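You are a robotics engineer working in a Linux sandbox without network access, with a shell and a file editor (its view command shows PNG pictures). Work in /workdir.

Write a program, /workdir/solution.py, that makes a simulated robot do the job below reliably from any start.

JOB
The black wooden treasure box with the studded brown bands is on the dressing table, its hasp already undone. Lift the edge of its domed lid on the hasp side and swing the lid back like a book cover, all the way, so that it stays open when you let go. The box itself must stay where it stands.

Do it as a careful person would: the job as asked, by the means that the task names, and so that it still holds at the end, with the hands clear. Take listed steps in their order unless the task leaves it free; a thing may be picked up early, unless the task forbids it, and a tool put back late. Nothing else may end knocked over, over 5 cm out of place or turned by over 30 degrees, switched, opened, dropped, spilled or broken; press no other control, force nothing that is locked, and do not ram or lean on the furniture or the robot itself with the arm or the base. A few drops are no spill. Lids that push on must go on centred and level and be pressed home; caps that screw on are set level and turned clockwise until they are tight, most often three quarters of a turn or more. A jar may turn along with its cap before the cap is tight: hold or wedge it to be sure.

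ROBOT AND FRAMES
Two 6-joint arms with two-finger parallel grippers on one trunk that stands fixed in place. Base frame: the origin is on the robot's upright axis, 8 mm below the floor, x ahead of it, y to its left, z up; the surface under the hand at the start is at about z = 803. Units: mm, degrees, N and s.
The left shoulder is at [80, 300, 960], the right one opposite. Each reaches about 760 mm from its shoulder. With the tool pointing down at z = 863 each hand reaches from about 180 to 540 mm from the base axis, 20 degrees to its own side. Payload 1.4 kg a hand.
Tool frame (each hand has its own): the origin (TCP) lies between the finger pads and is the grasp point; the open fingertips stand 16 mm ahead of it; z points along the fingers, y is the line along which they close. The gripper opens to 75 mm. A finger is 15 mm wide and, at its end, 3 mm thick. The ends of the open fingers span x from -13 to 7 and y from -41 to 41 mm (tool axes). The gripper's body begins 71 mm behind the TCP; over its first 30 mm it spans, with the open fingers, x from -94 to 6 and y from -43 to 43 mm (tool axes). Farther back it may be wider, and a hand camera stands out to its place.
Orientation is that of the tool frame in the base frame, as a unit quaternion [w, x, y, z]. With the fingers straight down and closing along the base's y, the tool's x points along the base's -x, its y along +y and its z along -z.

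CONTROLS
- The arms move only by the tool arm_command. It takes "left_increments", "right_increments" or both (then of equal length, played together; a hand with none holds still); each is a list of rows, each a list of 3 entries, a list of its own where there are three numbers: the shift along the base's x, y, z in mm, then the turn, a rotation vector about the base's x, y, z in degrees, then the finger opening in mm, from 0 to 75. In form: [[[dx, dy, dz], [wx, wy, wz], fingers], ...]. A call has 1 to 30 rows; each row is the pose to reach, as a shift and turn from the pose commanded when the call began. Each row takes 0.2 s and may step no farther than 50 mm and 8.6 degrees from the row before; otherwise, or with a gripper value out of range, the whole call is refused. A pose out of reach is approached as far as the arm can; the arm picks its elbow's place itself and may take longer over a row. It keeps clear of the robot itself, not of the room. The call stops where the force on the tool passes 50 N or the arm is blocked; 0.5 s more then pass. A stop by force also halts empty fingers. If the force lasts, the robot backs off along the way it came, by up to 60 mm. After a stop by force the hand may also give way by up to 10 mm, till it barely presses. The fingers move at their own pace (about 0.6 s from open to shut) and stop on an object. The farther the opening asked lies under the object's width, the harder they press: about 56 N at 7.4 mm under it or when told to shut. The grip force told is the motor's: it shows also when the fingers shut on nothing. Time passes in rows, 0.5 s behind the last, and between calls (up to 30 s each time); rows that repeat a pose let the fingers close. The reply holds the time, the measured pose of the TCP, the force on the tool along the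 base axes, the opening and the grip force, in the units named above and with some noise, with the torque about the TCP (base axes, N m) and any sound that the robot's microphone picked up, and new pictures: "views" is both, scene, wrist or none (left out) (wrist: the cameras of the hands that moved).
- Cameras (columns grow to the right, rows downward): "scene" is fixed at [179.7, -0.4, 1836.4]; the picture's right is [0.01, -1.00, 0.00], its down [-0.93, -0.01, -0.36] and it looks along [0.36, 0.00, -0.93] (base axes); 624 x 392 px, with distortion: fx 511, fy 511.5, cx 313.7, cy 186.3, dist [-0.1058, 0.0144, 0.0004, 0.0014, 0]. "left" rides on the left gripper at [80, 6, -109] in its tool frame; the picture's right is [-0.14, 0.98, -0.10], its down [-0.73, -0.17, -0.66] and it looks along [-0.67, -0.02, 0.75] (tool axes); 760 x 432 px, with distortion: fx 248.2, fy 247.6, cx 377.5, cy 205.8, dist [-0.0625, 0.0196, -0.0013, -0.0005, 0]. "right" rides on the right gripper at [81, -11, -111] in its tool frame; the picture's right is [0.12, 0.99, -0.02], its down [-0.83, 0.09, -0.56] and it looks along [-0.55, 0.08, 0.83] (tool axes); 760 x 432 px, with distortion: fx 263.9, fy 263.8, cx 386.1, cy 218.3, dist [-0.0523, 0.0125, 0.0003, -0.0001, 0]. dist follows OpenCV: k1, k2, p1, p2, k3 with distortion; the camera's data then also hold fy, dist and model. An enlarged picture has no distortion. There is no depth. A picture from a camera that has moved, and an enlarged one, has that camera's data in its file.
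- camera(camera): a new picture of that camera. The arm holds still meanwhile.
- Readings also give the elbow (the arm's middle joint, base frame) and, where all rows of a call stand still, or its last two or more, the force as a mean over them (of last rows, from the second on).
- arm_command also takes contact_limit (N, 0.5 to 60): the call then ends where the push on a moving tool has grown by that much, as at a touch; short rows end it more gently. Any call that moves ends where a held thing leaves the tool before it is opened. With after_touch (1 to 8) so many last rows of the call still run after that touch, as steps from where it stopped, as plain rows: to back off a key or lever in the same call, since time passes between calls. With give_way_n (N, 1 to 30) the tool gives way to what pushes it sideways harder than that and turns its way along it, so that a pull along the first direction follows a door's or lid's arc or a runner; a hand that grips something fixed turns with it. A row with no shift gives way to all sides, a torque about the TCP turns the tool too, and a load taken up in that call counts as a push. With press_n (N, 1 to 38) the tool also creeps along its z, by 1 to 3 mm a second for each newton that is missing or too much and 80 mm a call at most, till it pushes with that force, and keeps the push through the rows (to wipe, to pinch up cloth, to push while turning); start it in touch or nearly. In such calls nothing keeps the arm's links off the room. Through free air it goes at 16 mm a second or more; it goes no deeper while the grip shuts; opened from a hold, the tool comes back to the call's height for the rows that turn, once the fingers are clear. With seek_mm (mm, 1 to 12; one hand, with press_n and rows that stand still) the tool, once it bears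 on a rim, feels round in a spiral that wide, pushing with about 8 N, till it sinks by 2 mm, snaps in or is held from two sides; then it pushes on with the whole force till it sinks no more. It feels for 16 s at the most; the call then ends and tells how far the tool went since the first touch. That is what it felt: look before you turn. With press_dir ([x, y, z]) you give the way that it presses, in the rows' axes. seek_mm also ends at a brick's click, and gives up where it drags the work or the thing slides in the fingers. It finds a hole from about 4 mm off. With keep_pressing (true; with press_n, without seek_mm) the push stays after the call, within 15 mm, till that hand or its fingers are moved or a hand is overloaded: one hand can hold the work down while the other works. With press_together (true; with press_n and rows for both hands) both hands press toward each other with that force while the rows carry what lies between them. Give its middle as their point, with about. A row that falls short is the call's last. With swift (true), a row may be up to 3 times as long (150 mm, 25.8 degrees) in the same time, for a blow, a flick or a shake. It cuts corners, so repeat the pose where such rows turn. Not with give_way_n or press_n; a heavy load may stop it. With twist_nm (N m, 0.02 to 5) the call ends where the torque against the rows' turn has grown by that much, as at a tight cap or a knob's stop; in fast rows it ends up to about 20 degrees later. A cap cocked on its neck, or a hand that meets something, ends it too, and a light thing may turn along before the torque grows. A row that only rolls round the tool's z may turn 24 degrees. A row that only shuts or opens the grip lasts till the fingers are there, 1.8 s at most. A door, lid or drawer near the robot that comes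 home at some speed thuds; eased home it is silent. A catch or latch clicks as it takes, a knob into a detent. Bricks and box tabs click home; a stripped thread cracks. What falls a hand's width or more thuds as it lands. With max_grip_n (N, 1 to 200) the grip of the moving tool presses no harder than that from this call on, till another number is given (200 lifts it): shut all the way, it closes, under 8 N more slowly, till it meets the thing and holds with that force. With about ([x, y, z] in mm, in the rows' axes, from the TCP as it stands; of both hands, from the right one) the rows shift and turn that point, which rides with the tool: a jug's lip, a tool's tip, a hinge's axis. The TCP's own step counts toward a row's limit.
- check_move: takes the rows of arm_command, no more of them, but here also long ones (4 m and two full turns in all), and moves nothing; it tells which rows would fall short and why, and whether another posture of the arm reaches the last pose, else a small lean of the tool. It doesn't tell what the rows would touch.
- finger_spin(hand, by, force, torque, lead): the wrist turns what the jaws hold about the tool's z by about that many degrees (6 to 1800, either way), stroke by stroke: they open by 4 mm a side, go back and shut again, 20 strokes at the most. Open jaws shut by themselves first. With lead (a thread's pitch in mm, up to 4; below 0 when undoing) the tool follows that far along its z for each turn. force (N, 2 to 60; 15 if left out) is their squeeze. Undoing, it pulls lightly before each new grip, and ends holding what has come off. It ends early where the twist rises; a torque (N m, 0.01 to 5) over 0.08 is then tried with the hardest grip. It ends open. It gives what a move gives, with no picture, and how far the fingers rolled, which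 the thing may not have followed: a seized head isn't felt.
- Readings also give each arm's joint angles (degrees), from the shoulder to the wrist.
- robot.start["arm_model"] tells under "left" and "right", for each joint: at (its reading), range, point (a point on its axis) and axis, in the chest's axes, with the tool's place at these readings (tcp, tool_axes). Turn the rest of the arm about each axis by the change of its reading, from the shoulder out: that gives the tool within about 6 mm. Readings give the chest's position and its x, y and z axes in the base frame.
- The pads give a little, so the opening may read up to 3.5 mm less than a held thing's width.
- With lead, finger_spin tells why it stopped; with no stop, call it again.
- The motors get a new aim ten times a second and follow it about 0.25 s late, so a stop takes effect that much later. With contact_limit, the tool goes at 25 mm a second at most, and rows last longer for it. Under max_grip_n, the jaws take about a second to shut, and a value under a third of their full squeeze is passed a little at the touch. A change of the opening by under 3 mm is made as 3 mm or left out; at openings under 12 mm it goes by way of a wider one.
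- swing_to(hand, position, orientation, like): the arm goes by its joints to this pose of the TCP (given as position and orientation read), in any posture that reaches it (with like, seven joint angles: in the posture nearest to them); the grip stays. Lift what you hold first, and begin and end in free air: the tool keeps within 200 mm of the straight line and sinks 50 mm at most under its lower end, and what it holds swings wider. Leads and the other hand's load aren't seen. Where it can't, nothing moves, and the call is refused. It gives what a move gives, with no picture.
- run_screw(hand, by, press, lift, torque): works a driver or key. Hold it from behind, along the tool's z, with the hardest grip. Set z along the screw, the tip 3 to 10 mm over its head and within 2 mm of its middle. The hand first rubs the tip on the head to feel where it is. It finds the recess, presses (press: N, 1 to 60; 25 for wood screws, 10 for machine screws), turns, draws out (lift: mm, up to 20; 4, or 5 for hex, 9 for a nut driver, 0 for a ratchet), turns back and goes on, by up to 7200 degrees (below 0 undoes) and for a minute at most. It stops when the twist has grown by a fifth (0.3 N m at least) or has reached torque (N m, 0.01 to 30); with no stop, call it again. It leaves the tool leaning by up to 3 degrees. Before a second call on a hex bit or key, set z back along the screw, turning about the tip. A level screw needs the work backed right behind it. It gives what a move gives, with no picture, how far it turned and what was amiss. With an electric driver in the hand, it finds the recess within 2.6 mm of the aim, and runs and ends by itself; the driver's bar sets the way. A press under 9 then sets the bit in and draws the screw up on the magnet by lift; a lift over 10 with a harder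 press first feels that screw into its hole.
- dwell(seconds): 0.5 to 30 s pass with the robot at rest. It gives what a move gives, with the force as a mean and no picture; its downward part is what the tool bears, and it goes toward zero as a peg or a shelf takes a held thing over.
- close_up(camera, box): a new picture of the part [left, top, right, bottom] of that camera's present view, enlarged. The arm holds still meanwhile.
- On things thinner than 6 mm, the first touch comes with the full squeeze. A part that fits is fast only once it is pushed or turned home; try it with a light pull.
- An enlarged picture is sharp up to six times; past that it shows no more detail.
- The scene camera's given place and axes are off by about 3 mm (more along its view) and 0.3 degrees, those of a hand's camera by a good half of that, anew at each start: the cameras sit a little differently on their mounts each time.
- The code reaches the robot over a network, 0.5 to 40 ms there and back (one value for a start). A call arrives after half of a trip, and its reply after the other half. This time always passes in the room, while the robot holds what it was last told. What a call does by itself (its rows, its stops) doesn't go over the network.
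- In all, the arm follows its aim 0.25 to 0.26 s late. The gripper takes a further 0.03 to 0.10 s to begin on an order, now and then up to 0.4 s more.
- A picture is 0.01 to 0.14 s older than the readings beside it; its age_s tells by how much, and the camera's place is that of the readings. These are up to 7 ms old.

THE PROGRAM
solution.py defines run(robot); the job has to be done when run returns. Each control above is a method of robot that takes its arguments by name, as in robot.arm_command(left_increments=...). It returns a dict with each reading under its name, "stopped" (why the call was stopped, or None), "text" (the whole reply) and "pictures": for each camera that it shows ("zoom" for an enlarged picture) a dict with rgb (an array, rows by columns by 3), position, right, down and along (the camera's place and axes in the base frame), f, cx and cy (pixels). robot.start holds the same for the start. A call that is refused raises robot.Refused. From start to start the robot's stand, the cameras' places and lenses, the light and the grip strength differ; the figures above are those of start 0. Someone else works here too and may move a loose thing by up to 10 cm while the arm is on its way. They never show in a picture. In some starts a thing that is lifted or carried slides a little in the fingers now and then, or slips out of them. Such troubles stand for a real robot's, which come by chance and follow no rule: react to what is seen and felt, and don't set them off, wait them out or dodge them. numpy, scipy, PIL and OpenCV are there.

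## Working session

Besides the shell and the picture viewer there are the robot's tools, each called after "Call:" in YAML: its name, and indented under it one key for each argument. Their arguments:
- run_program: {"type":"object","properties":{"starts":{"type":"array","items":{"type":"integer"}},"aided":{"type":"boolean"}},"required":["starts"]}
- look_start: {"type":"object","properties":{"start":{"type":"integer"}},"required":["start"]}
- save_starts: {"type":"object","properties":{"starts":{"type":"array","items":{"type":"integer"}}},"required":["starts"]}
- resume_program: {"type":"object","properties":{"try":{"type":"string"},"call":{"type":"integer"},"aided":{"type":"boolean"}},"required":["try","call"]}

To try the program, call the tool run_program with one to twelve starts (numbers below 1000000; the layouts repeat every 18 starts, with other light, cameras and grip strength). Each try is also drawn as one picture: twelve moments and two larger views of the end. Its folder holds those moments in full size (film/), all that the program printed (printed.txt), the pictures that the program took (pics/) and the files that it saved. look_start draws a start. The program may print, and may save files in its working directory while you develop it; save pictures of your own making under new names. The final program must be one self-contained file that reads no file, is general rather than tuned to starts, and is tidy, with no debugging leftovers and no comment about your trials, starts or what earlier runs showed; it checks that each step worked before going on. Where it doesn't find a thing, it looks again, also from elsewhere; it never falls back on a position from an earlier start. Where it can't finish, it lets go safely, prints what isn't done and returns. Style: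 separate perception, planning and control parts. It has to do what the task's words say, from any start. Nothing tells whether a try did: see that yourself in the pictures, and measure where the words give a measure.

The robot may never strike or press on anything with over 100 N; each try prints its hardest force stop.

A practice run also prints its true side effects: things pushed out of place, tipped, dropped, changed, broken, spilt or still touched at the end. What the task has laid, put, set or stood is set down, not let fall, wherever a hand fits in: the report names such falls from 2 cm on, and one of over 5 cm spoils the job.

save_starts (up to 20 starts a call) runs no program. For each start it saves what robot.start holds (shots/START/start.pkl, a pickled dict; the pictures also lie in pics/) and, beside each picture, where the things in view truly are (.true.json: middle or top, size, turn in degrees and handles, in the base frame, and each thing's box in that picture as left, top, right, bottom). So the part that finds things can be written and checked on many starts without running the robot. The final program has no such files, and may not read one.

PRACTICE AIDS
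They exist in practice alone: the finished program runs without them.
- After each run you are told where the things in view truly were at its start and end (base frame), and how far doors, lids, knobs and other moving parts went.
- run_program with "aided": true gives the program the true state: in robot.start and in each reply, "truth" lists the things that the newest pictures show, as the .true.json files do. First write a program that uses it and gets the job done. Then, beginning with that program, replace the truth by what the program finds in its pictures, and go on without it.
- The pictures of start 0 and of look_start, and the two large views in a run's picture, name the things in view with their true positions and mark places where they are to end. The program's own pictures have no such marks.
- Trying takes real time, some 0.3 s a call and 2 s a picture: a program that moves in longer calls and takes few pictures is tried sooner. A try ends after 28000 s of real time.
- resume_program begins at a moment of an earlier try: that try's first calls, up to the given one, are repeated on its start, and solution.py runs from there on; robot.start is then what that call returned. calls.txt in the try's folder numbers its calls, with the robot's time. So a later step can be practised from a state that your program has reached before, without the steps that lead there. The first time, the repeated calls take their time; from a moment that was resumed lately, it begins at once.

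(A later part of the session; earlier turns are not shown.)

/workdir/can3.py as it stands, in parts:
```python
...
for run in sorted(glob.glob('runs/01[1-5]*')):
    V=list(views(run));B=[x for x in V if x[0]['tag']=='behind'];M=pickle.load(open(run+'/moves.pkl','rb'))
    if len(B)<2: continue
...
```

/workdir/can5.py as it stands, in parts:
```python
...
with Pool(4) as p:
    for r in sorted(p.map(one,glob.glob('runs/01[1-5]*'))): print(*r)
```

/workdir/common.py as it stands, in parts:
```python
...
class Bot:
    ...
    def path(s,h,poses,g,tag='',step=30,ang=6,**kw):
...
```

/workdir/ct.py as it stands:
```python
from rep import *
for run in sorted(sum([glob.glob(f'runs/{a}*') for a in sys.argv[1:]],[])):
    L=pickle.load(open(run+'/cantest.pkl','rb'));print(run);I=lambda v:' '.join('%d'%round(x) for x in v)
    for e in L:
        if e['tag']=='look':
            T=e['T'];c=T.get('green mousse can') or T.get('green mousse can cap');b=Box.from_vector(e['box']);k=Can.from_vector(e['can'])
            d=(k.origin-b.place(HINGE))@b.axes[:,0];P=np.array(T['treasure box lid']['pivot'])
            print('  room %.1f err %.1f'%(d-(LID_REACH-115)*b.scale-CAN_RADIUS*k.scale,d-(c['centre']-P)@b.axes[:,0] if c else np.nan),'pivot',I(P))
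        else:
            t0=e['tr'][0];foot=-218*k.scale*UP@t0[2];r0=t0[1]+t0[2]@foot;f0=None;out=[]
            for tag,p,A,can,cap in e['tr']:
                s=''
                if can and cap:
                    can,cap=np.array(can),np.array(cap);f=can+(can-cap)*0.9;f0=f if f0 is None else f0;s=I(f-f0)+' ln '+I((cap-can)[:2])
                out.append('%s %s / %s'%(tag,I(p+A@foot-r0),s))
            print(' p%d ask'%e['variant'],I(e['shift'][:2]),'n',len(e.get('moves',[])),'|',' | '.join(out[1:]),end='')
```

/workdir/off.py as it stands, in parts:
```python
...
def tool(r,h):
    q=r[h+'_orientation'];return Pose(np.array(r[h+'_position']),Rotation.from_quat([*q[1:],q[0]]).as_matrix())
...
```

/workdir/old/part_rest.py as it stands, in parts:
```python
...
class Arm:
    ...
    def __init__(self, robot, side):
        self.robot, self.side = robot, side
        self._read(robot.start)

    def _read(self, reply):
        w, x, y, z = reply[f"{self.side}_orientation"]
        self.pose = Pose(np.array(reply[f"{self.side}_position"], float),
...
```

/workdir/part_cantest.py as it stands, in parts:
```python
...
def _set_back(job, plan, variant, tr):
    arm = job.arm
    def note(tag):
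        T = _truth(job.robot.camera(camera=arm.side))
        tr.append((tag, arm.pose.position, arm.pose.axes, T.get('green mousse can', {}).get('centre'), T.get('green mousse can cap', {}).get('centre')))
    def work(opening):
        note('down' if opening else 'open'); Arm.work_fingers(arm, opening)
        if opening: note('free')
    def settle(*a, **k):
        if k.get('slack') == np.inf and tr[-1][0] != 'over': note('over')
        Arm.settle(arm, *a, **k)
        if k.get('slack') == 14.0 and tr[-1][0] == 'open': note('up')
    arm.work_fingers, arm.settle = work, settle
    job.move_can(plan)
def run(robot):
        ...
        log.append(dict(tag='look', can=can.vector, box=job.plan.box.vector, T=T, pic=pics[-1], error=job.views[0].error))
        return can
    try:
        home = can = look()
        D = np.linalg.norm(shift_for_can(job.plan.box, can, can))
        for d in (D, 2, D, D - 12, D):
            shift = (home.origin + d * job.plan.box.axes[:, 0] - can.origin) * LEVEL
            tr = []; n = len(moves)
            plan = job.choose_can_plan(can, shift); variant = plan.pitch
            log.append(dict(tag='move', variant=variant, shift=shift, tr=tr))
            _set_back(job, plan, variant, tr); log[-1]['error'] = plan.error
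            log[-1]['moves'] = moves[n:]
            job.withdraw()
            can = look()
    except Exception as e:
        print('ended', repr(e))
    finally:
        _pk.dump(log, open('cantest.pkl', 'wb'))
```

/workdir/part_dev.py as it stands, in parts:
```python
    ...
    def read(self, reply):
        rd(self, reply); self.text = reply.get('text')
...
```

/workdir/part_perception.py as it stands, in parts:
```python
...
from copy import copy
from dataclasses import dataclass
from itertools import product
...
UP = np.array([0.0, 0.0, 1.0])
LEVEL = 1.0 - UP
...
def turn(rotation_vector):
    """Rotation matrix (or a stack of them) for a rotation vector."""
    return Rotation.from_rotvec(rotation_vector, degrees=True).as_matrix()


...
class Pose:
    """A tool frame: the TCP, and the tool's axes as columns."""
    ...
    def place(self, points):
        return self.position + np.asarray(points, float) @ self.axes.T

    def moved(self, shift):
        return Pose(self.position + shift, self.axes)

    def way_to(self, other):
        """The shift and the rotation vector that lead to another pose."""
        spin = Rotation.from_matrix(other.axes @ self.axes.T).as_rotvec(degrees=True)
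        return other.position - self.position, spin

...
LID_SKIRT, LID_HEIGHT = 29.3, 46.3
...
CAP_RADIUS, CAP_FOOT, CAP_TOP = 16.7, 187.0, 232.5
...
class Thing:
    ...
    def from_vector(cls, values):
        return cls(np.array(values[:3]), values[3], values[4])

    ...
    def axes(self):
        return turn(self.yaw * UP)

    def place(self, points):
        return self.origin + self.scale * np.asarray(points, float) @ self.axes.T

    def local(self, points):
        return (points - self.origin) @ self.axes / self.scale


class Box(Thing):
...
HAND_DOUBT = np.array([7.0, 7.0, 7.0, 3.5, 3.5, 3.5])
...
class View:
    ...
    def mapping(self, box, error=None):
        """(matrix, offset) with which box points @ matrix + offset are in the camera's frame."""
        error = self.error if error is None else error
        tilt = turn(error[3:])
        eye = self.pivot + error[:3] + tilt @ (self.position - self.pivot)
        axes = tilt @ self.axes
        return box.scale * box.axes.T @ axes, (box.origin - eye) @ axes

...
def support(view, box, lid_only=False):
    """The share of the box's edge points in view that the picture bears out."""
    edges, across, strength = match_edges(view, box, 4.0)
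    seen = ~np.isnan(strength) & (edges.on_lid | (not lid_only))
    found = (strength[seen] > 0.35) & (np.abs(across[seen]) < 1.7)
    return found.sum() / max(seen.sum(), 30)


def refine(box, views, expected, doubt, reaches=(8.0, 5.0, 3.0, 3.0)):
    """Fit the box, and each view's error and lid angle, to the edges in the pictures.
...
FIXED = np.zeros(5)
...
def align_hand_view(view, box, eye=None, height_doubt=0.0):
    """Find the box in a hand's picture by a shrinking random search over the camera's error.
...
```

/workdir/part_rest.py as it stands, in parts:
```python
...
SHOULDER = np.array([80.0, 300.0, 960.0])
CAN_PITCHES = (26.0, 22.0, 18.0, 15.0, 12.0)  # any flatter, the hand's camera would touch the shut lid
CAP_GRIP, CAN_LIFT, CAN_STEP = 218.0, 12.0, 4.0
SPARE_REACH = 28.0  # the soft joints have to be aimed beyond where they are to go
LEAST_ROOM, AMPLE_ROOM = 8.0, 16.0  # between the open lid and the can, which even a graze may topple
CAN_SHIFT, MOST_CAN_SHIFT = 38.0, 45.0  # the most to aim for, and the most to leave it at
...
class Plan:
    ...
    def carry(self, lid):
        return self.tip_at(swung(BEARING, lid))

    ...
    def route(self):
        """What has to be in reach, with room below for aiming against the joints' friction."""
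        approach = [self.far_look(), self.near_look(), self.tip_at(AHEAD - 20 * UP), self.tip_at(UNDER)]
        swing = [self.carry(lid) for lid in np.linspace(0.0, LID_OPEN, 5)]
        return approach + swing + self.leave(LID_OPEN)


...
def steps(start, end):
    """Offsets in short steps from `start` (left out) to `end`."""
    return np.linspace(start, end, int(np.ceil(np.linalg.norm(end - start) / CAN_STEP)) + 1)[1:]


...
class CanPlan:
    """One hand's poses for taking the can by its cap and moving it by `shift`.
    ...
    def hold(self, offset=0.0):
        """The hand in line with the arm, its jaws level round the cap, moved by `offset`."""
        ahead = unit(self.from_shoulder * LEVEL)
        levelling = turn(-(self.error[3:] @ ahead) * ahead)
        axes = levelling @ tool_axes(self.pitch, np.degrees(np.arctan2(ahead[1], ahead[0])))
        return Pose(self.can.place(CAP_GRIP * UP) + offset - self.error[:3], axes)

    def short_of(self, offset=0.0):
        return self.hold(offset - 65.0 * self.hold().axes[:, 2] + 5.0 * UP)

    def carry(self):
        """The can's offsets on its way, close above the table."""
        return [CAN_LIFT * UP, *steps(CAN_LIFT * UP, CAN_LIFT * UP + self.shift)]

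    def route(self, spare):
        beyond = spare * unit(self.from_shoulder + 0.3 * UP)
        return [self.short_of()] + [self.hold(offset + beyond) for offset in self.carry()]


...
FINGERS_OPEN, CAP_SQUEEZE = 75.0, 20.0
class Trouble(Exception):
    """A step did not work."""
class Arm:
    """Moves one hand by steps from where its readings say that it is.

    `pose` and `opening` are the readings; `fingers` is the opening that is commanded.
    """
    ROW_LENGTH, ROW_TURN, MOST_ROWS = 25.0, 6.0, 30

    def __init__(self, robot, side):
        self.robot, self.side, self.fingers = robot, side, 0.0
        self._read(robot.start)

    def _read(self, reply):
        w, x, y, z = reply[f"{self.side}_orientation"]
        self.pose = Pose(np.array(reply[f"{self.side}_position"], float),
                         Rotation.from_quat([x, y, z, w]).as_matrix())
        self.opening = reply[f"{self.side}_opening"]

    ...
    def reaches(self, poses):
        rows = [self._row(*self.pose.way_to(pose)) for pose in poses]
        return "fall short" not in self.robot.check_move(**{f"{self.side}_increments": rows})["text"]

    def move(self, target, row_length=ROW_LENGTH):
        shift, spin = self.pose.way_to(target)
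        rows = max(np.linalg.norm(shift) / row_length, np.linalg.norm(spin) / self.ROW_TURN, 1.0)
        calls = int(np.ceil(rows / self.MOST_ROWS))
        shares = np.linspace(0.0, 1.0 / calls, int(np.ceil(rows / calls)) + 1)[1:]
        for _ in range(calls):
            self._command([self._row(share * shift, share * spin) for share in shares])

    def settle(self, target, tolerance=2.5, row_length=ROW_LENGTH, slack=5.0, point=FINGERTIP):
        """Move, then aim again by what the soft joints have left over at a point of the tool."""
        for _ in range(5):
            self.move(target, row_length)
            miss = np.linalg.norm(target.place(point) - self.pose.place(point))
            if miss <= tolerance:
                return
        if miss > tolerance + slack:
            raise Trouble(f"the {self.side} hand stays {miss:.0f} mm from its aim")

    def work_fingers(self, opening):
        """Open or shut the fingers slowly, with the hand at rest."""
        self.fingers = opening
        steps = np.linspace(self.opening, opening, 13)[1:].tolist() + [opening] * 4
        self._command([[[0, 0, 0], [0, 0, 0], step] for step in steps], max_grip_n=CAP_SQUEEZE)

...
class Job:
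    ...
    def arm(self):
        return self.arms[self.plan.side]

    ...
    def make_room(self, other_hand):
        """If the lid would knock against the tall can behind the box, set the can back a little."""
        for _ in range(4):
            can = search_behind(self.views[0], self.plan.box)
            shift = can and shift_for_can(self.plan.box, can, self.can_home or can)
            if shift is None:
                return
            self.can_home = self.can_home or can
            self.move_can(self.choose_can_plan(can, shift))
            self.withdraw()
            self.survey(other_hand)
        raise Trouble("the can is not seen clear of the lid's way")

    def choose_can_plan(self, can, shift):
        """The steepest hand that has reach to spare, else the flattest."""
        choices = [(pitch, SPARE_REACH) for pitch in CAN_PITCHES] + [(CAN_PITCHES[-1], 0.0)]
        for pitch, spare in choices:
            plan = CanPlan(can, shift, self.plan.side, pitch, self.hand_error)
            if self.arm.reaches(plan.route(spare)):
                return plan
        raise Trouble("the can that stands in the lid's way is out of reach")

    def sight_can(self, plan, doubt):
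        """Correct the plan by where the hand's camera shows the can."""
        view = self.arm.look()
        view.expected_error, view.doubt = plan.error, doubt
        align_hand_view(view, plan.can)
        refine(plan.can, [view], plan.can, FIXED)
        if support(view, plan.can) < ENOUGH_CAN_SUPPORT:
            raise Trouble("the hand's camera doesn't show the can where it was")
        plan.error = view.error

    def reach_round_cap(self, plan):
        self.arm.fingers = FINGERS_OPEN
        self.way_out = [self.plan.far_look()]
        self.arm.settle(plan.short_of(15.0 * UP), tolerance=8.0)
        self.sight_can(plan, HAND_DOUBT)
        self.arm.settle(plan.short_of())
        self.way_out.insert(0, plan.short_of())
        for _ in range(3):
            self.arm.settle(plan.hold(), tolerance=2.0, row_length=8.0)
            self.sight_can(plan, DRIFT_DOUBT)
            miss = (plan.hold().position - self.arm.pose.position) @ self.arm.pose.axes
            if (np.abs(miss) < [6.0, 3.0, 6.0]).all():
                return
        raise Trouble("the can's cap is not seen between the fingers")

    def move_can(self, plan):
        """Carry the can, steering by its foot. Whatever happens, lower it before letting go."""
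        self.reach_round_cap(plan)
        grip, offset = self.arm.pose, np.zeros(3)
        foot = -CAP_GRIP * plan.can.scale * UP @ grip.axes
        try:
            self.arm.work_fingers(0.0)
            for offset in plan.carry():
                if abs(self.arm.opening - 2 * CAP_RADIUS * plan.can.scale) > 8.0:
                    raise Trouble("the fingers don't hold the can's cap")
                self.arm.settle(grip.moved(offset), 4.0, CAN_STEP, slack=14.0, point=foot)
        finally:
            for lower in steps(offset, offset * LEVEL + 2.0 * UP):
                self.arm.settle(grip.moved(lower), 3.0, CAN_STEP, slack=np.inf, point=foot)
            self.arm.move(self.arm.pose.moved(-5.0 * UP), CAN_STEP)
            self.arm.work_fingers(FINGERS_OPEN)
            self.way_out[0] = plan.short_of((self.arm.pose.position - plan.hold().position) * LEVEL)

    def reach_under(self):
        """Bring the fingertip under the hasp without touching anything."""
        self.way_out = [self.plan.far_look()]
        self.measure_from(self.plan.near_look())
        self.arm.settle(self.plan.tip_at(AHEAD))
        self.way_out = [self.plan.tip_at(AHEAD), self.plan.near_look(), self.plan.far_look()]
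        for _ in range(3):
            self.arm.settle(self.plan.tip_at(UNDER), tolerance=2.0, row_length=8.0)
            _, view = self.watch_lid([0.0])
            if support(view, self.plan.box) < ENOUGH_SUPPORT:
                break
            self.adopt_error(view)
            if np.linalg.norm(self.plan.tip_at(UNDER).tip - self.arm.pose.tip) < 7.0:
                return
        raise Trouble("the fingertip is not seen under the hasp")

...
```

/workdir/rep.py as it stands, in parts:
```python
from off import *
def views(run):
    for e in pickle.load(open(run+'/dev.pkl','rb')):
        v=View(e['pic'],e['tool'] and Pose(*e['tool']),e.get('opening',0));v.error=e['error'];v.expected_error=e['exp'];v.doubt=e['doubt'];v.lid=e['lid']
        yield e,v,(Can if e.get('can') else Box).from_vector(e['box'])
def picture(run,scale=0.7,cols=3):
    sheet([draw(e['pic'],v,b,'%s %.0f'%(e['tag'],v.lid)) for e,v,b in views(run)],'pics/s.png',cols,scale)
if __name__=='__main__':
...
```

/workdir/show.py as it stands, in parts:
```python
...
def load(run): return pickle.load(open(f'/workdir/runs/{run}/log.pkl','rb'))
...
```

```bash
cd /workdir && python3 - <<'E'
from rep import *
import collections,re
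C=collections.Counter()
for run in sorted(glob.glob('runs/01[1-5]*')):
    for m in pickle.load(open(run+'/moves.pkl','rb')):
        for l in m[5].split('\n'):
            if not l.startswith(('time_s','left_','right_','chest')) and 'joints allow' not in l: C[(run[5:],re.sub(r'[\d.]+','#',l[:200]))]+=1
print(list(C.items())[:6])
for run in sorted(glob.glob('runs/020*')):
    for j,e in enumerate(e for e in pickle.load(open(run+'/cantest.pkl','rb')) if e['tag']=='move'):
        M=e['moves'];a,b=[i for i,m in enumerate(M) if m[0][0]==[0,0,0]][:2];tr={t[0]:t for t in e['tr']}
        o=[i for i,m in enumerate(M) if (m[1]==tr['over'][1]).all()][-1];S=np.cumsum([m[0][0] for m in M],0);S-=S[a];z=lambda i:M[i][1][2]-M[a-1][1][2]
        print(run[14:],j,'up cmd %.0f hand %.0f | down n %d cmd %.0f hand %.0f | free %.0f'%(S[o,2],z(o),b-1-o,S[b,2],z(b-1),z(b)),'pitch err %.0f'%(e['error'][3:]@tr['open'][2][:,1]))
        if j==3 and run[14:] in('204','218'): print('   cmd',*S[a:b+1,2].round().astype(int),'\n   got',*[round(z(i)) for i in range(a,b+1)])
E
```

```text
[(('012_start131', 'right hand out of reach, approached as far as the arm can: row # (row #: the arm is stretched; short by # mm and # degrees)'), 2)]
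202 0 up cmd 34 hand 10 | down n 4 cmd 19 hand 2 | free 12 pitch err -3
202 1 up cmd 52 hand 12 | down n 5 cmd 30 hand 5 | free 16 pitch err -4
202 2 up cmd 35 hand 11 | down n 8 cmd 18 hand 0 | free 12 pitch err -3
202 3 up cmd 49 hand 13 | down n 6 cmd 20 hand 3 | free 11 pitch err -4
202 4 up cmd 37 hand 10 | down n 12 cmd 32 hand 1 | free -0 pitch err -4
203 0 up cmd 86 hand 13 | down n 9 cmd 56 hand 4 | free 38 pitch err -7
203 1 up cmd 109 hand 12 | down n 9 cmd 69 hand 1 | free 46 pitch err -6
203 2 up cmd 85 hand 10 | down n 5 cmd 67 hand 3 | free 42 pitch err -6
203 3 up cmd 111 hand 13 | down n 8 cmd 68 hand 3 | free 43 pitch err -6
203 4 up cmd 109 hand 13 | down n 4 cmd 88 hand 4 | free 44 pitch err -7
204 0 up cmd 30 hand 11 | down n 4 cmd 18 hand 2 | free 7 pitch err 1
204 1 up cmd 37 hand 11 | down n 7 cmd 4 hand 0 | free 12 pitch err -4
204 2 up cmd 30 hand 11 | down n 4 cmd 12 hand 2 | free 9 pitch err 1
204 3 up cmd 14 hand 16 | down n 16 cmd -102 hand 9 | free -47 pitch err -4
   cmd 0 12 23 33 40 44 50 51 53 48 43 38 34 29 24 20 17 14 7 1 -6 -11 -16 -25 -32 -39 -46 -52 -62 -71 -80 -89 -97 -102 -102 
   got 0 1 2 5 8 6 11 11 17 17 17 17 17 17 16 16 15 16 15 15 14 14 14 13 12 12 12 12 11 11 10 10 9 9 -47
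204 4 up cmd 33 hand 11 | down n 4 cmd 14 hand 0 | free 8 pitch err 2
218 0 up cmd 70 hand 12 | down n 4 cmd 55 hand 2 | free 33 pitch err -2
218 1 up cmd 83 hand 12 | down n 4 cmd 67 hand 3 | free 47 pitch err -1
218 2 up cmd 65 hand 10 | down n 8 cmd 58 hand 3 | free 36 pitch err -3
218 3 up cmd 42 hand 19 | down n 16 cmd -121 hand 12 | free -15 pitch err -2
   cmd 0 12 23 33 43 50 57 62 71 73 73 73 64 57 49 42 32 23 13 5 -4 -15 -26 -36 -47 -57 -69 -82 -94 -105 -116 -121 -121 
   got 0 1 2 2 5 6 7 3 10 12 12 20 20 20 19 19 18 18 17 17 17 16 16 16 15 15 14 14 13 13 12 12 -15
218 4 up cmd 69 hand 12 | down n 5 cmd 51 hand -0 | free 31 pitch err -2
```

```bash
cd /workdir && cat > clr.py <<'E'
from rep import *
import json
for run in sorted(glob.glob('runs/01[1-4]*')):
    V=list(views(run));C=[x for x in V if x[0]['tag']=='cap']
    if not C: continue
    e,v,c=C[-1];b=V[1][2];m,o=v.mapping(b);eye=-o@np.linalg.inv(m);P=Pose(*e['tool']);y=P.axes[:,1]
    print(run[5:],'p',e['pitch'],'mount',((v.position-P.position)@P.axes).round(),'over crest %.0f x %.0f'%((eye[2]-LID_HEIGHT)*b.scale,eye[0]),'pitch err far %.0f'%(V[1][1].error[3:]@y),*['%.0f'%(x[1].error[3:]@y) for x in C],'shift far',V[1][1].error[:3].round(),e['error'][:3].round())
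for run in sorted(glob.glob('runs/020*')):
    L=pickle.load(open(run+'/cantest.pkl','rb'));b=Box.from_vector(L[0]['box']);side='left' if b.origin[1]>0 else 'right'
    J=[json.load(open(f)) for f in sorted(glob.glob(f'{run}/pics/*_{side}.json'))]
    tr=L[1]['tr'];K=[[(np.array(j['position'])-t[1])@t[2] for j in J[:14]] for t in tr]
    i=min(range(9),key=lambda i:np.ptp([K[k][i+k] for k in range(5)],axis=0).sum());mount=K[0][i];out=[]
    for e in L[1:8:2]:
        P=Pose(*e['tr'][0][1:3]);eye=P.tip+e['error'][:3]+turn(e['error'][3:])@(P.place(mount)-P.tip);l=b.local(eye);out.append('p%d %.0f (x %.0f)'%(e['variant'],(l[2]-LID_HEIGHT)*b.scale,l[0]))
    print(run[5:],mount.round(),*out,L[1]['error'].round())
for s in (0,1,2,3,4,5,6,7,8,9,10,11):
    r=pickle.load(open(f'shots/{s}/start.pkl','rb'));print(*[((r['pictures'][h]['position']-tool(r,h).position)@tool(r,h).axes).round().astype(int) for h in ('left','right')],end=' ')
E
python3 clr.py
```

```text
011_start114 p 28.0 mount [  81.   -6. -109.] over crest 61 x 46 pitch err far 2 3 3 shift far [-1. -6.  2.] [-1. -3. -5.]
012_start112 p 28.0 mount [  80.   13. -111.] over crest 49 x 70 pitch err far -2 -4 -5 -5 shift far [6. 5. 1.] [-3. -2.  8.]
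012_start128 p 24.0 mount [  85.    9. -110.] over crest 49 x 56 pitch err far -1 0 -0 shift far [0. 2. 1.] [-3. -3. -1.]
012_start131 p 28.0 mount [  82.   -6. -107.] over crest 48 x 52 pitch err far -3 -2 -3 shift far [-5. -2. -0.] [-7. -2.  4.]
012_start140 p 28.0 mount [  82.    5. -112.] over crest 62 x 57 pitch err far 1 0 -0 shift far [-3. -1. -0.] [-2. -8. -2.]
013_start200 p 24.0 mount [  83.   12. -108.] over crest 55 x 55 pitch err far -1 2 1 shift far [2. 2. 1.] [-4. -3.  4.]
013_start201 p 28.0 mount [  79.   -6. -107.] over crest 65 x 72 pitch err far 1 1 -0 shift far [ 1. -2.  0.] [ 2.  0. -5.]
013_start202 p 28.0 mount [  80.    4. -109.] over crest 54 x 70 pitch err far -2 -3 -5 shift far [-1. -7. -0.] [ -3. -10.   3.]
013_start203 p 24.0 mount [  85.   -6. -111.] over crest 36 x 54 pitch err far -3 -4 -6 shift far [ 6. -6.  3.] [ 8. -3.  6.]
013_start204 p 28.0 mount [  86.   -5. -113.] over crest 68 x 41 pitch err far 2 11 8 6 shift far [-3. -1.  0.] [  4.  -4. -13.]
013_start209 p 28.0 mount [  77.   -2. -107.] over crest 53 x 69 pitch err far -2 1 0 shift far [ 1. -7.  2.] [-5. -1.  1.]
013_start218 p 24.0 mount [  81.    9. -108.] over crest 52 x 58 pitch err far -1 -0 -1 shift far [2. 4. 2.] [-2.  2.  3.]
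014_start202 p 28.0 mount [  80.    5. -110.] over crest 52 x 69 pitch err far -2 -3 -5 shift far [-0. -5. -0.] [-2. -8.  4.]
014_start209 p 28.0 mount [  77.   -2. -107.] over crest 56 x 73 pitch err far -2 1 0 -0 shift far [ 1. -6.  2.] [-5.  0. -0.]
020_start202 [  80.    4. -109.] p18 35 (x 74) p18 34 (x 103) p18 35 (x 72) p18 35 (x 104) [-4. -8.  5. -1. -3. -1.]
020_start203 [  85.   -6. -112.] p12 10 (x 68) p12 9 (x 95) p12 10 (x 75) p12 10 (x 98) [ 6. -5.  8.  3. -6. -1.]
020_start204 [  86.   -5. -113.] p18 35 (x 46) p15 13 (x 94) p15 28 (x 50) p15 22 (x 93) [  3.  -6. -10.   1.   1.  -1.]
020_start218 [  81.    9. -108.] p15 30 (x 68) p12 30 (x 104) p15 29 (x 71) p12 20 (x 107) [-2.  0.  4. -2. -2.  1.]
[  80    6 -109] [  82  -11 -111] [  77    6 -108] [  86   -7 -111] [  84    3 -107] [  83   -2 -108] [  78    8 -107] [  76  -11 -109] [  83    4 -108] [  84   -9 -109] [  78    7 -107] [  78   -3 -110] [  83   13 -110] [  80   -9 -109] [  83   10 -106] [  79   -2 -107] [  75   11 -106] [  79   -8 -112] [  79    3 -108] [  78  -12 -108] [  86   10 -110] [  82   -7 -108] [  82   13 -110] [  85   -4 -108] 
```

```bash
cd /workdir && cp part_rest.py old/part_rest_020.py && cat > ed.py <<'E'
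class File:
    def __init__(self,name): self.name=name; self.s=open(name).read()
    def rep(self,a,b):
        assert self.s.count(a)==1,(self.s.count(a),a)
        self.s=self.s.replace(a,b)
    def between(self,a,b,new):
        i=self.s.index(a);j=self.s.index(b,i);self.s=self.s[:i]+new+self.s[j:]
    def save(self): open(self.name,'w').write(self.s)
E
python3 - <<'E'
from ed import File
f=File('part_rest.py')
f.between('CAN_PITCHES = ','LEAST_ROOM','''CAN_PITCHES = (26.0, 23.0, 20.0, 18.0, 16.0, 14.0, 12.0)  # flatter reaches farther, but lowers the camera
CAP_GRIP, CAN_LIFT, CAN_STEP = 218.0, 12.0, 4.0
CAMERA_OVER_LID = 25.0
SPARE_REACH = 22.0  # the soft joints have to be aimed beyond where they are to go
''')
f.rep('''        return self.hold(offset - 65.0 * self.hold().axes[:, 2] + 5.0 * UP)
''','''        return self.hold(offset - 65.0 * self.hold().axes[:, 2] + 8.0 * UP)

    def camera_height(self, mount):
        """How high the hand's camera, which hangs below the fingers, truly is at the grip."""
        pose = self.hold()
        return (pose.tip + self.error[:3] + turn(self.error[3:]) @ (pose.place(mount) - pose.tip))[2]
''')
f.rep('''        """The can's offsets on its way, close above the table."""
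        return [CAN_LIFT * UP, *steps(CAN_LIFT * UP, CAN_LIFT * UP + self.shift)]
''','''        """The can's offsets on its way, close above the table. Taking up its weight needs two goes."""
        lifted = CAN_LIFT * UP
        return [lifted, lifted, *steps(lifted, lifted + self.shift)]
''')
f.rep('''    `pose` and `opening` are the readings; `fingers` is the opening that is commanded.''','''    `pose` and `opening` are the readings; `fingers` is the opening that is commanded,
    and `may_sink` is how much lower than now the hand may be aimed.''')
f.rep('''        self.robot, self.side, self.fingers = robot, side, 0.0
        self._read(robot.start)
''','''        self.robot, self.side = robot, side
        self.fingers, self.may_sink = 0.0, np.inf
        self._read(robot.start)
        self.camera_mount = (robot.start["pictures"][side]["position"] - self.pose.position) @ self.pose.axes
''')
f.rep('''        shift, spin = self.pose.way_to(target)
        rows =''','''        shift, spin = self.pose.way_to(target)
        shift[2] = max(shift[2], -self.may_sink)
        self.may_sink += shift[2]
        rows =''')
f.rep('''            self.move_can(self.choose_can_plan(can, shift))
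''','''            self.move_can(CanPlan(can, shift, self.plan.side, CAN_PITCHES[0], self.hand_error))
''')
f.between('    def choose_can_plan','    def sight_can','''    def choose_can_pitch(self, plan):
        """The steepest hand with reach to spare, else the flattest whose camera clears the shut lid."""
        lowest = self.plan.box.place(LID_HEIGHT * UP)[2] + CAMERA_OVER_LID
        for pitch in CAN_PITCHES:
            if replace(plan, pitch=pitch).camera_height(self.arm.camera_mount) < lowest:
                break
            plan.pitch = pitch
            if self.arm.reaches(plan.route(SPARE_REACH)):
                return
        if not self.arm.reaches(plan.route(0.0)):
            raise Trouble("the can that stands in the lid's way is out of reach")

''')
f.rep('''        self.sight_can(plan, HAND_DOUBT)
''','''        self.sight_can(plan, HAND_DOUBT)
        self.choose_can_pitch(plan)
''')
f.rep("self.arm.settle(plan.short_of(15.0 * UP), tolerance=8.0)","self.arm.settle(plan.short_of(8.0 * UP), tolerance=8.0)")
f.between('    def move_can','    def reach_under','''    def holds_cap(self, can):
        return abs(self.arm.opening - 2 * CAP_RADIUS * can.scale) < 8.0

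    def move_can(self, plan):
        """Carry the can, steering by its foot, and lower it before letting go.

        The hand is never aimed lower than at the grip, so it can't lean on a can that has slid down.
        """
        self.reach_round_cap(plan)
        grip, offset = self.arm.pose, np.zeros(3)
        foot = -CAP_GRIP * plan.can.scale * UP @ grip.axes
        self.arm.work_fingers(0.0)
        self.arm.may_sink = 0.0
        try:
            for offset in plan.carry():
                if not self.holds_cap(plan.can):
                    raise Trouble("the fingers don't hold the can's cap")
                if self.arm.settle(grip.moved(offset), 4.0, CAN_STEP, np.inf, foot) > 2 * CAN_LIFT:
                    break
            for lower in steps(offset, offset * LEVEL - 2.0 * UP):
                self.arm.settle(grip.moved(lower), 3.0, CAN_STEP, np.inf, foot)
        finally:
            self.arm.may_sink = np.inf
            self.arm.work_fingers(FINGERS_OPEN)
            self.way_out[0] = plan.short_of((self.arm.pose.position - plan.hold().position) * LEVEL)

''')
f.rep('''            if miss <= tolerance:
                return
        if miss > tolerance + slack:
            raise Trouble(f"the {self.side} hand stays {miss:.0f} mm from its aim")
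''','''            if miss <= tolerance:
                break
        if miss > tolerance + slack:
            raise Trouble(f"the {self.side} hand stays {miss:.0f} mm from its aim")
        return miss
''')
f.save()
f=File('part_perception.py');f.rep('from dataclasses import dataclass','from dataclasses import dataclass, replace');f.save()
f=File('part_cantest.py')
f.rep("plan = job.choose_can_plan(can, shift); variant = plan.pitch","plan = CanPlan(can, shift, job.plan.side, CAN_PITCHES[0], job.hand_error); variant = 0")
f.rep("log[-1]['error'] = plan.error","log[-1].update(error=plan.error, variant=plan.pitch, clear=plan.camera_height(job.arm.camera_mount) - job.plan.box.place(LID_HEIGHT * UP)[2])")
f.between("    def settle(*a, **k):","    arm.work_fingers, arm.settle",'''    def settle(*a, **k):
        if len(a) == 5 and a[1] == 3.0 and tr[-1][0] != 'over': note('over')
        return Arm.settle(arm, *a, **k)
''')
f.save()
f=File('ct.py');f.rep("print(' p%d ask'%e['variant'],","print(' p%d clr %.0f ask'%(e['variant'],e.get('clear',0)),");f.save()
E
cat part_perception.py part_rest.py part_cantest.py > solution.py && python3 -c "import solution" && grep -n "def make_room" -A16 part_rest.py
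```

```text
323:    def make_room(self, other_hand):
324-        """If the lid would knock against the tall can behind the box, set the can back a little."""
325-        for _ in range(4):
326-            can = search_behind(self.views[0], self.plan.box)
327-            shift = can and shift_for_can(self.plan.box, can, self.can_home or can)
328-            if shift is None:
329-                return
330-            self.can_home = self.can_home or can
331-            self.move_can(CanPlan(can, shift, self.plan.side, CAN_PITCHES[0], self.hand_error))
332-            self.withdraw()
333-            self.survey(other_hand)
334-        raise Trouble("the can is not seen clear of the lid's way")
335-
336-    def choose_can_pitch(self, plan):
337-        """The steepest hand with reach to spare, else the flattest whose camera clears the shut lid."""
338-        lowest = self.plan.box.place(LID_HEIGHT * UP)[2] + CAMERA_OVER_LID
339-        for pitch in CAN_PITCHES:
```

Call:
run_program:
  starts: [203,204,218]
  aided: true

```text
start 203: the program ran to its end; ended at 375 s after 341 calls; force stops 0; side effects: treasure lid was not taken as far as it goes; picture: runs/021_start203/film.png
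truly, at the start (base frame, mm): treasure box lid middle [588.0, -54.0, 806.0], turned to -0.0 degrees (shut 0.0, open 100.0); treasure box hasp middle [514.0, -58.0, 800.0], turned to 100.0 degrees (shut 0.0, open 100.0); treasure box middle [584.0, -54.0, 747.0], turned -87.0 degrees; square perfume bottle cap middle [714.0, 192.0, 876.0], turned -82.0 degrees; green mousse can cap middle [705.0, -24.0, 905.0], turned -118.0 degrees; lilac liner brush middle [697.0, 122.0, 803.0], turned -171.0 degrees; round perfume bottle cap middle [736.0, 102.0, 907.0], turned -91.0 degrees; pink body mist cap middle [720.0, 236.0, 899.0], turned -60.0 degrees; square perfume bottle middle [714.0, 192.0, 835.0], turned -82.0 degrees
truly, at the end (base frame, mm): treasure box lid middle [588.0, -54.0, 806.0], turned to -0.0 degrees (shut 0.0, open 100.0); treasure box hasp middle [514.0, -58.0, 800.0], turned to 100.0 degrees (shut 0.0, open 100.0); treasure box middle [584.0, -54.0, 747.0], turned -87.0 degrees; dry shampoo can cap middle [710.0, -268.0, 799.0], turned -124.0 degrees; roll-on cap middle [725.0, -237.0, 786.0], turned -122.0 degrees; dry shampoo can middle [710.0, -268.0, 749.0], turned -124.0 degrees; wide table drawer middle [582.0, -142.0, 629.0], slid to 0.0 (shut 0.0, open 260.0); roll-on deodorant middle [725.0, -237.0, 752.0], turned -122.0 degrees; deodorant spray button middle [769.0, -233.0, 877.0], slid to -0.0 (shut 0.0, open 3.0); deodorant stick cap middle [761.0, -173.0, 788.0], turned -127.0 degrees; small face mist cap middle [764.0, -271.0, 801.0], turned -122.0 degrees; white deodorant can middle [769.0, -233.0, 787.0], turned -120.0 degrees; powder jar lid middle [764.0, -328.0, 825.0], turned -87.0 degrees; powder jar middle [764.0, -328.0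, 812.0], turned -87.0 degrees; deodorant stick middle [761.0, -173.0, 752.0], turned -127.0 degrees; small face mist middle [764.0, -271.0, 752.0], turned -122.0 degrees
truly, parts that move: treasure box lid turns from 0 (shut) to 100 (open) degrees: -0 at the start, -0 to -0 on the way, -0 at the end; treasure box hasp turns from 0 (shut) to 100 (open) degrees: 100 at the start, 100 to 100 on the way, 100 at the end; wide table drawer slides from 0 (shut) to 260 (open) mm: 0 at the start, 0 to 0 on the way, 0 at the end; deodorant spray button slides from 0 (shut) to 3 (open) mm: -0 at the start, -0 to -0 on the way, -0 at the end; lotion pump slides from 0 (shut) to 8 (open) mm: -0 at the start, -0 to -0 on the way, -0 at the end; peach perfume bottle spray button slides from 0 (shut) to 4 (open) mm: -0 at the start, -0 to -0 on the way, -0 at the end; drop-shaped perfume bottle spray button slides from 0 (shut) to 4 (open) mm: -0 at the start, -0 to -0 on the way, -0 at the end

start 204: the program ran to its end; ended at 348 s after 297 calls; force stops 0; side effects: treasure lid was not taken as far as it goes; picture: runs/021_start204/film.png
truly, at the start (base frame, mm): treasure box lid middle [588.0, -77.0, 816.0], turned to -0.0 degrees (shut 0.0, open 100.0); treasure box hasp middle [509.0, -71.0, 811.0], turned to 100.0 degrees (shut 0.0, open 100.0); treasure box middle [583.0, -77.0, 755.0], turned -94.0 degrees; green mousse can cap middle [700.0, -77.0, 914.0], turned -82.0 degrees; dry shampoo can cap middle [643.0, -338.0, 806.0], turned -139.0 degrees; roll-on cap middle [660.0, -271.0, 793.0], turned -82.0 degrees
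truly, at the end (base frame, mm): treasure box lid middle [588.0, -77.0, 816.0], turned to -0.0 degrees (shut 0.0, open 100.0); treasure box hasp middle [509.0, -71.0, 811.0], turned to 100.0 degrees (shut 0.0, open 100.0); roll-on cap middle [660.0, -271.0, 793.0], turned -82.0 degrees; dry shampoo can cap middle [643.0, -338.0, 806.0], turned -139.0 degrees; treasure box middle [583.0, -77.0, 755.0], turned -94.0 degrees; roll-on deodorant middle [660.0, -271.0, 758.0], turned -82.0 degrees; dry shampoo can middle [643.0, -338.0, 755.0], turned -139.0 degrees; wide table drawer middle [571.0, -165.0, 633.0], slid to -0.0 (shut 0.0, open 264.0); deodorant spray button middle [747.0, -280.0, 885.0], slid to -0.0 (shut 0.0, open 3.0); small face mist cap middle [738.0, -317.0, 808.0], turned -129.0 degrees; sun cream cap middle [752.0, -195.0, 799.0], turned -137.0 degrees; white deodorant can middle [747.0, -280.0, 793.0], turned -127.0 degrees; powder jar lid middle [730.0, -375.0, 832.0], turned -94.0 degrees; powder jar middle [730.0, -375.0, 819.0], turned -94.0 degrees; green mousse can cap middle [737.0, -82.0, 914.0], turned -84.0 degrees; small face mist middle [738.0, -317.0, 758.0], turned -129.0 degrees
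truly, parts that move: treasure box lid turns from 0 (shut) to 100 (open) degrees: -0 at the start, -0 to -0 on the way, -0 at the end; treasure box hasp turns from 0 (shut) to 100 (open) degrees: 100 at the start, 100 to 100 on the way, 100 at the end; speaker power button slides from 0 (shut) to 1 (open) mm: -0 at the start, -0 to -0 on the way, -0 at the end; speaker play button slides from 0 (shut) to 1 (open) mm: -0 at the start, -0 to -0 on the way, -0 at the end; wide table drawer slides from 0 (shut) to 264 (open) mm: -0 at the start, -0 to -0 on the way, -0 at the end; deodorant spray button slides from 0 (shut) to 3 (open) mm: -0 at the start, -0 to -0 on the way, -0 at the end; lotion pump slides from 0 (shut) to 8 (open) mm: -0 at the start, -0 to -0 on the way, -0 at the end; peach perfume bottle spray button slides from 0 (shut) to 4 (open) mm: -0 at the start, -0 to -0 on the way, -0 at the end

start 218: the program ran to its end; ended at 314 s after 296 calls; force stops 0; side effects: treasure lid was not taken as far as it goes; picture: runs/021_start218/film.png
truly, at the start (base frame, mm): treasure box lid middle [534.0, 47.0, 929.0], turned to -0.0 degrees (shut 0.0, open 100.0); mascara cap middle [517.0, -463.0, 824.0], turned -86.0 degrees; no smoking sign middle [447.0, -493.0, 812.0], turned -98.0 degrees; silver mascara middle [547.0, -459.0, 823.0], turned -86.0 degrees; charging cable plug middle [364.0, -526.0, 816.0], turned 102.0 degrees; dry shampoo can middle [616.0, -204.0, 857.0], turned -159.0 degrees; dry shampoo can cap middle [616.0, -204.0, 915.0], turned -159.0 degrees; no entry sign middle [467.0, -530.0, 813.0], turned -100.0 degrees; treasure box hasp middle [444.0, 52.0, 922.0], turned to 100.0 degrees (shut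 0.0, open 100.0); white charging cable middle [403.0, -548.0, 815.0]; portable radio speaker middle [622.0, 428.0, 832.0], turned -89.0 degrees; curler handle middle [638.0, -423.0, 923.0], turned to -0.0 degrees (shut 0.0, open 15.0); charging cable plug middle [422.0, -578.0, 817.0], turned -106.0 degrees; eyelash curler middle [646.0, -436.0, 935.0], turned -141.0 degrees; treasure box middle [529.0, 48.0, 858.0], turned -93.0 degrees; lilac liner brush middle [681.0, 234.0, 919.0], turned -177.0 degrees
truly, at the end (base frame, mm): treasure box lid middle [534.0, 47.0, 929.0], turned to -0.0 degrees (shut 0.0, open 100.0); green mousse can cap middle [687.0, 37.0, 1037.0], turned -83.0 degrees; lotion pump middle [793.0, 94.0, 1018.0], slid to -0.0 (shut 0.0, open 10.0); red-capped perfume bottle cap middle [774.0, 149.0, 1007.0], turned -104.0 degrees; round perfume bottle cap middle [723.0, 206.0, 1039.0], turned -97.0 degrees; green mousse can middle [687.0, 37.0, 919.0], turned -83.0 degrees; peach perfume bottle spray button middle [768.0, 211.0, 1026.0], slid to -0.0 (shut 0.0, open 4.0); lip balm lid middle [731.0, 139.0, 928.0], turned -142.0 degrees; red-capped perfume bottle middle [774.0, 149.0, 958.0], turned -104.0 degrees; leaf-capped perfume bottle cap middle [817.0, 172.0, 1012.0], turned -101.0 degrees; lip balm pot middle [731.0, 139.0, 922.0], turned -142.0 degrees; round perfume bottle middle [723.0, 206.0, 972.0], turned -97.0 degrees; green trading card middle [839.0, -128.0, 1035.0], turned -93.0 degrees; orange shimmer spray cap middle [821.0, 233.0, 1074.0], turned -97.0 degrees; peach perfume bottle middle [768.0, 211.0, 967.0], turned -99.0 degrees; hair mask lid middle [760.0, -2.0, 877.0], turned -88.0 degrees
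truly, parts that move: treasure box lid turns from 0 (shut) to 100 (open) degrees: -0 at the start, -0 to -0 on the way, -0 at the end; treasure box hasp turns from 0 (shut) to 100 (open) degrees: 100 at the start, 100 to 100 on the way, 100 at the end; curler handle turns from 0 (shut) to 15 (open) degrees: -0 at the start, -0 to -0 on the way, -0 at the end; speaker play button slides from 0 (shut) to 2 (open) mm: -0 at the start, -0 to -0 on the way, -0 at the end; speaker power button slides from 0 (shut) to 2 (open) mm: -0 at the start, -0 to -0 on the way, -0 at the end; lotion pump slides from 0 (shut) to 10 (open) mm: -0 at the start, -0 to -0 on the way, -0 at the end; peach perfume bottle spray button slides from 0 (shut) to 4 (open) mm: -0 at the start, -0 to -0 on the way, -0 at the end
ended Trouble('the left arm was stopped: stopped in row 2 (left hand): the held thing left the tool; the commanded pose is now the measured one')
```

```bash
cd /workdir && cat part_perception.py part_rest.py > solution.py; python3 ct.py 021
```

```text
runs/021_start203
  room -7.2 err 0.4 pivot 640 -51 787
 p18 clr 22 ask 23 1 n 30 | over 23 3 12 / 25 10 12 ln -2 -2 | down 24 1 0 / 24 6 1 ln -1 -1 | free 67 20 47 / 24 6 0 ln 0 0  room 17.8 err nan pivot 640 -51 787
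 p23 clr 27 ask -22 -5 n 50 | over -23 -5 11 / -25 1 10 ln -3 -1 | down -19 -3 2 / -23 3 1 ln -3 -1 | free 2 5 24 / -25 2 0 ln 0 0  room -7.6 err 0.5 pivot 640 -51 787
 p23 clr 27 ask 24 -7 n 46 | over 27 -7 14 / 36 -10 1 ln -1 1 | down 28 -6 11 / 34 -6 0 ln 0 0 | free 6 -14 -18 / 34 -6 0 ln 0 0  room 27.1 err nan pivot 640 -51 787
 p20 clr 23 ask -23 0 n 36 | over -22 -1 13 / -22 -4 22 ln -3 2 | down -23 -1 -2 / -25 -2 8 ln -2 1 | free 20 17 44 / -24 0 0 ln 0 0  room 2.5 err 0.9 pivot 640 -51 787
 p20 clr 22 ask 14 -1 n 38 | over 14 0 11 / 20 3 2 ln -2 0 | down 21 3 3 / 17 2 2 ln 0 0 | free 22 3 3 / 18 2 0 ln 0 0  room 20.7 err nan pivot 640 -51 787
runs/021_start204
  room -18.8 err -0.2 pivot 642 -81 796
 p20 clr 63 ask 35 -3 n 37 | over 32 -3 11 / 32 -4 11 ln 0 1 | down 35 -3 1 / 34 -6 2 ln 0 1 | free 34 -1 0 / 34 -6 0 ln 0 0  room 16.3 err 0.3 pivot 642 -81 796
 p20 clr 53 ask -31 5 n 32 | over -31 5 12 / -31 -2 11 ln 0 3 | down -31 5 0 / -30 1 2 ln -1 3 | free -22 9 7 / -30 1 0 ln 0 0  room -14.2 err -0.2 pivot 642 -81 796
 p20 clr 37 ask 31 2 n 32 | over 32 3 12 / 32 4 13 ln -1 0 | down 32 2 0 / 32 2 0 ln -1 0 | free 36 4 4 / 32 1 0 ln 0 0  room 18.0 err 0.2 pivot 642 -81 796
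 p20 clr 42 ask -13 1 n 28 | over -13 1 12 / -11 -2 10 ln -1 1 | down -11 2 0 / -10 -1 2 ln -1 1 | free -1 5 7 / -8 -1 0 ln 0 0  room 10.1 err 0.2 pivot 642 -81 796
 p20 clr 40 ask 7 2 n 28 | over 5 0 10 / 5 -1 10 ln 0 1 | down 10 2 0 / 9 0 2 ln -1 1 | free 9 2 -1 / 9 0 0 ln 0 0  room 18.6 err -0.2 pivot 642 -81 796
runs/021_start218
  room -24.0 err 0.5 pivot 597 44 906
 p18 clr 41 ask 38 -2 n 35 | over 37 -2 13 / 35 -6 10 ln 0 0 | down 36 -1 2 / 35 -4 0 ln 0 0 | free 56 -10 23 / 35 -4 0 ln 0 0  room 10.7 err nan pivot 597 44 906
 p18 clr 40 ask -31 3 n 35 | over -32 3 12 / -35 4 8 ln 0 -2 | down -28 1 2 / -33 1 0 ln -1 -1 | free -6 -5 28 / -32 1 0 ln 0 0  room -21.5 err -0.2 pivot 597 44 906
 p18 clr 38 ask 35 1 n 45 | over 36 0 13 / 32 -3 10 ln 0 -1 | down 35 1 2 / 32 -2 0 ln 0 -1 | free 51 -5 18 / 32 -2 0 ln 0 0  room 11.4 err nan pivot 597 44 906
 p16 clr 37 ask -9 3 n 32 | over -7 3 13 / -8 2 15 ln 0 -1 | down -8 3 -2 / -11 2 0 ln 1 -1 | free 14 -5 31 / -11 2 0 ln 0 0  room 0.4 err nan pivot 597 44 906
 p0 clr 0 ask 14 0 n 0 | down 39 -15 65 / 4 -4 0 ln 0 0 | free 39 -15 65 / 4 -4 0 ln 0 0
```

```bash
cd /workdir && cp part_rest.py old/part_rest_021.py && cat > al.py <<'E'
from rep import *
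import part_perception as P
V=list(views('runs/015_start204'))
for i in (8,13):
    e,v,b=V[i];print('logged',v.error,'%.2f'%e['sup'])
    for seed in range(5):
        rng=np.random.default_rng;np.random.default_rng=lambda s:rng(seed)
        v.error=np.zeros(6);align_hand_view(v,b);np.random.default_rng=rng;a=v.error.copy()
        k=refine(b,[v],b,FIXED);s1=support(v,k);a1=v.error.copy();k=refine(b,[v],b,FIXED)
        print('  ',a,a1,'%.2f'%s1,v.error,'%.2f'%support(v,k))
print([(x[0]['tag'],x[1].error.round().tolist()) for x in V[14:17]])
S=[(round(e['sup'],2),r[5:]) for r in glob.glob('runs/0[01]*') if os.path.exists(r+'/dev.pkl') and r[5:8]>='008' for e in pickle.load(open(r+'/dev.pkl','rb')) if e['tag']=='hand']
print(len(S),[(float(a),b) for a,b in sorted(S)[:8]])
E
python3 al.py
```

```text
logged [-0.9 -2.2  1.1 -1.7  5.7 -6.6] 0.49
   [ 0.8 -3.1 -0.6 -1.6  3.8 -6.8] [-1.8 -3.1  2.7 -1.7  5.7 -6.7] 0.58 [-1.6 -3.   2.8 -1.7  5.8 -6.8] 0.57
   [ 0.7 -5.9  1.8 -1.9  4.9 -5.5] [-1.5 -3.1  3.  -1.7  5.9 -6.7] 0.57 [-1.5 -3.   2.5 -1.7  5.7 -6.7] 0.60
   [ 0.8 -6.3  0.6 -1.5  4.3 -5.6] [-1.5 -3.   2.7 -1.8  5.7 -6.7] 0.59 [-1.6 -3.1  2.8 -1.7  5.8 -6.7] 0.57
   [10.5 -8.  -9.6 -2.4  0.5  2.6] [ 7.8 -8.2 -6.9 -1.5  1.7  0.9] 0.82 [ 7.9 -8.2 -6.8 -1.5  1.7  0.9] 0.82
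   [ 0.4 -1.7 -0.  -1.6  4.  -6.8] [-1.6 -3.1  2.7 -1.8  5.7 -6.7] 0.60 [-1.7 -3.1  2.6 -1.7  5.7 -6.7] 0.58
logged [-1.1 -1.5  1.2 -1.9  6.1 -7. ] 0.60
   [-0.  -4.4 -4.  -2.   3.1 -5.6] [-1.2 -1.7  1.4 -1.8  6.2 -7. ] 0.60 [-1.  -1.6  1.7 -1.8  6.3 -7. ] 0.61
   [ 0.9 -3.2 -3.5 -2.1  3.5 -6.1] [-1.2 -1.6  1.4 -1.8  6.2 -7. ] 0.60 [-1.2 -1.6  1.4 -1.8  6.2 -7. ] 0.60
   [ 0.9 -3.6 -3.3 -2.5  3.  -5.8] [ 8.3 -6.8 -8.8 -1.4  1.9  0.9] 0.85 [ 8.3 -6.8 -8.8 -1.5  1.8  0.9] 0.86
   [ 1.3 -3.2 -1.6 -1.5  4.2 -6. ] [-1.2 -1.6  1.4 -1.8  6.2 -7. ] 0.61 [-1.  -1.5  0.9 -1.9  6.  -7.1] 0.60
   [-0.3 -4.2 -1.  -1.3  4.9 -5.8] [-1.  -1.6  1.5 -1.8  6.2 -7. ] 0.62 [-1.2 -1.6  1.2 -1.9  6.1 -7. ] 0.61
[('lid', [8.0, -5.0, -9.0, -1.0, 3.0, 1.0]), ('lid', [9.0, -7.0, -10.0, -1.0, 2.0, 1.0]), ('lid', [6.0, -5.0, -11.0, -2.0, 2.0, 2.0])]
87 [(0.0, '009_start112'), (0.01, '009_start112'), (0.05, '009_start118'), (0.13, '009_start112'), (0.49, '015_start204'), (0.6, '015_start204'), (0.71, '013_start204'), (0.79, '013_start203')]
```

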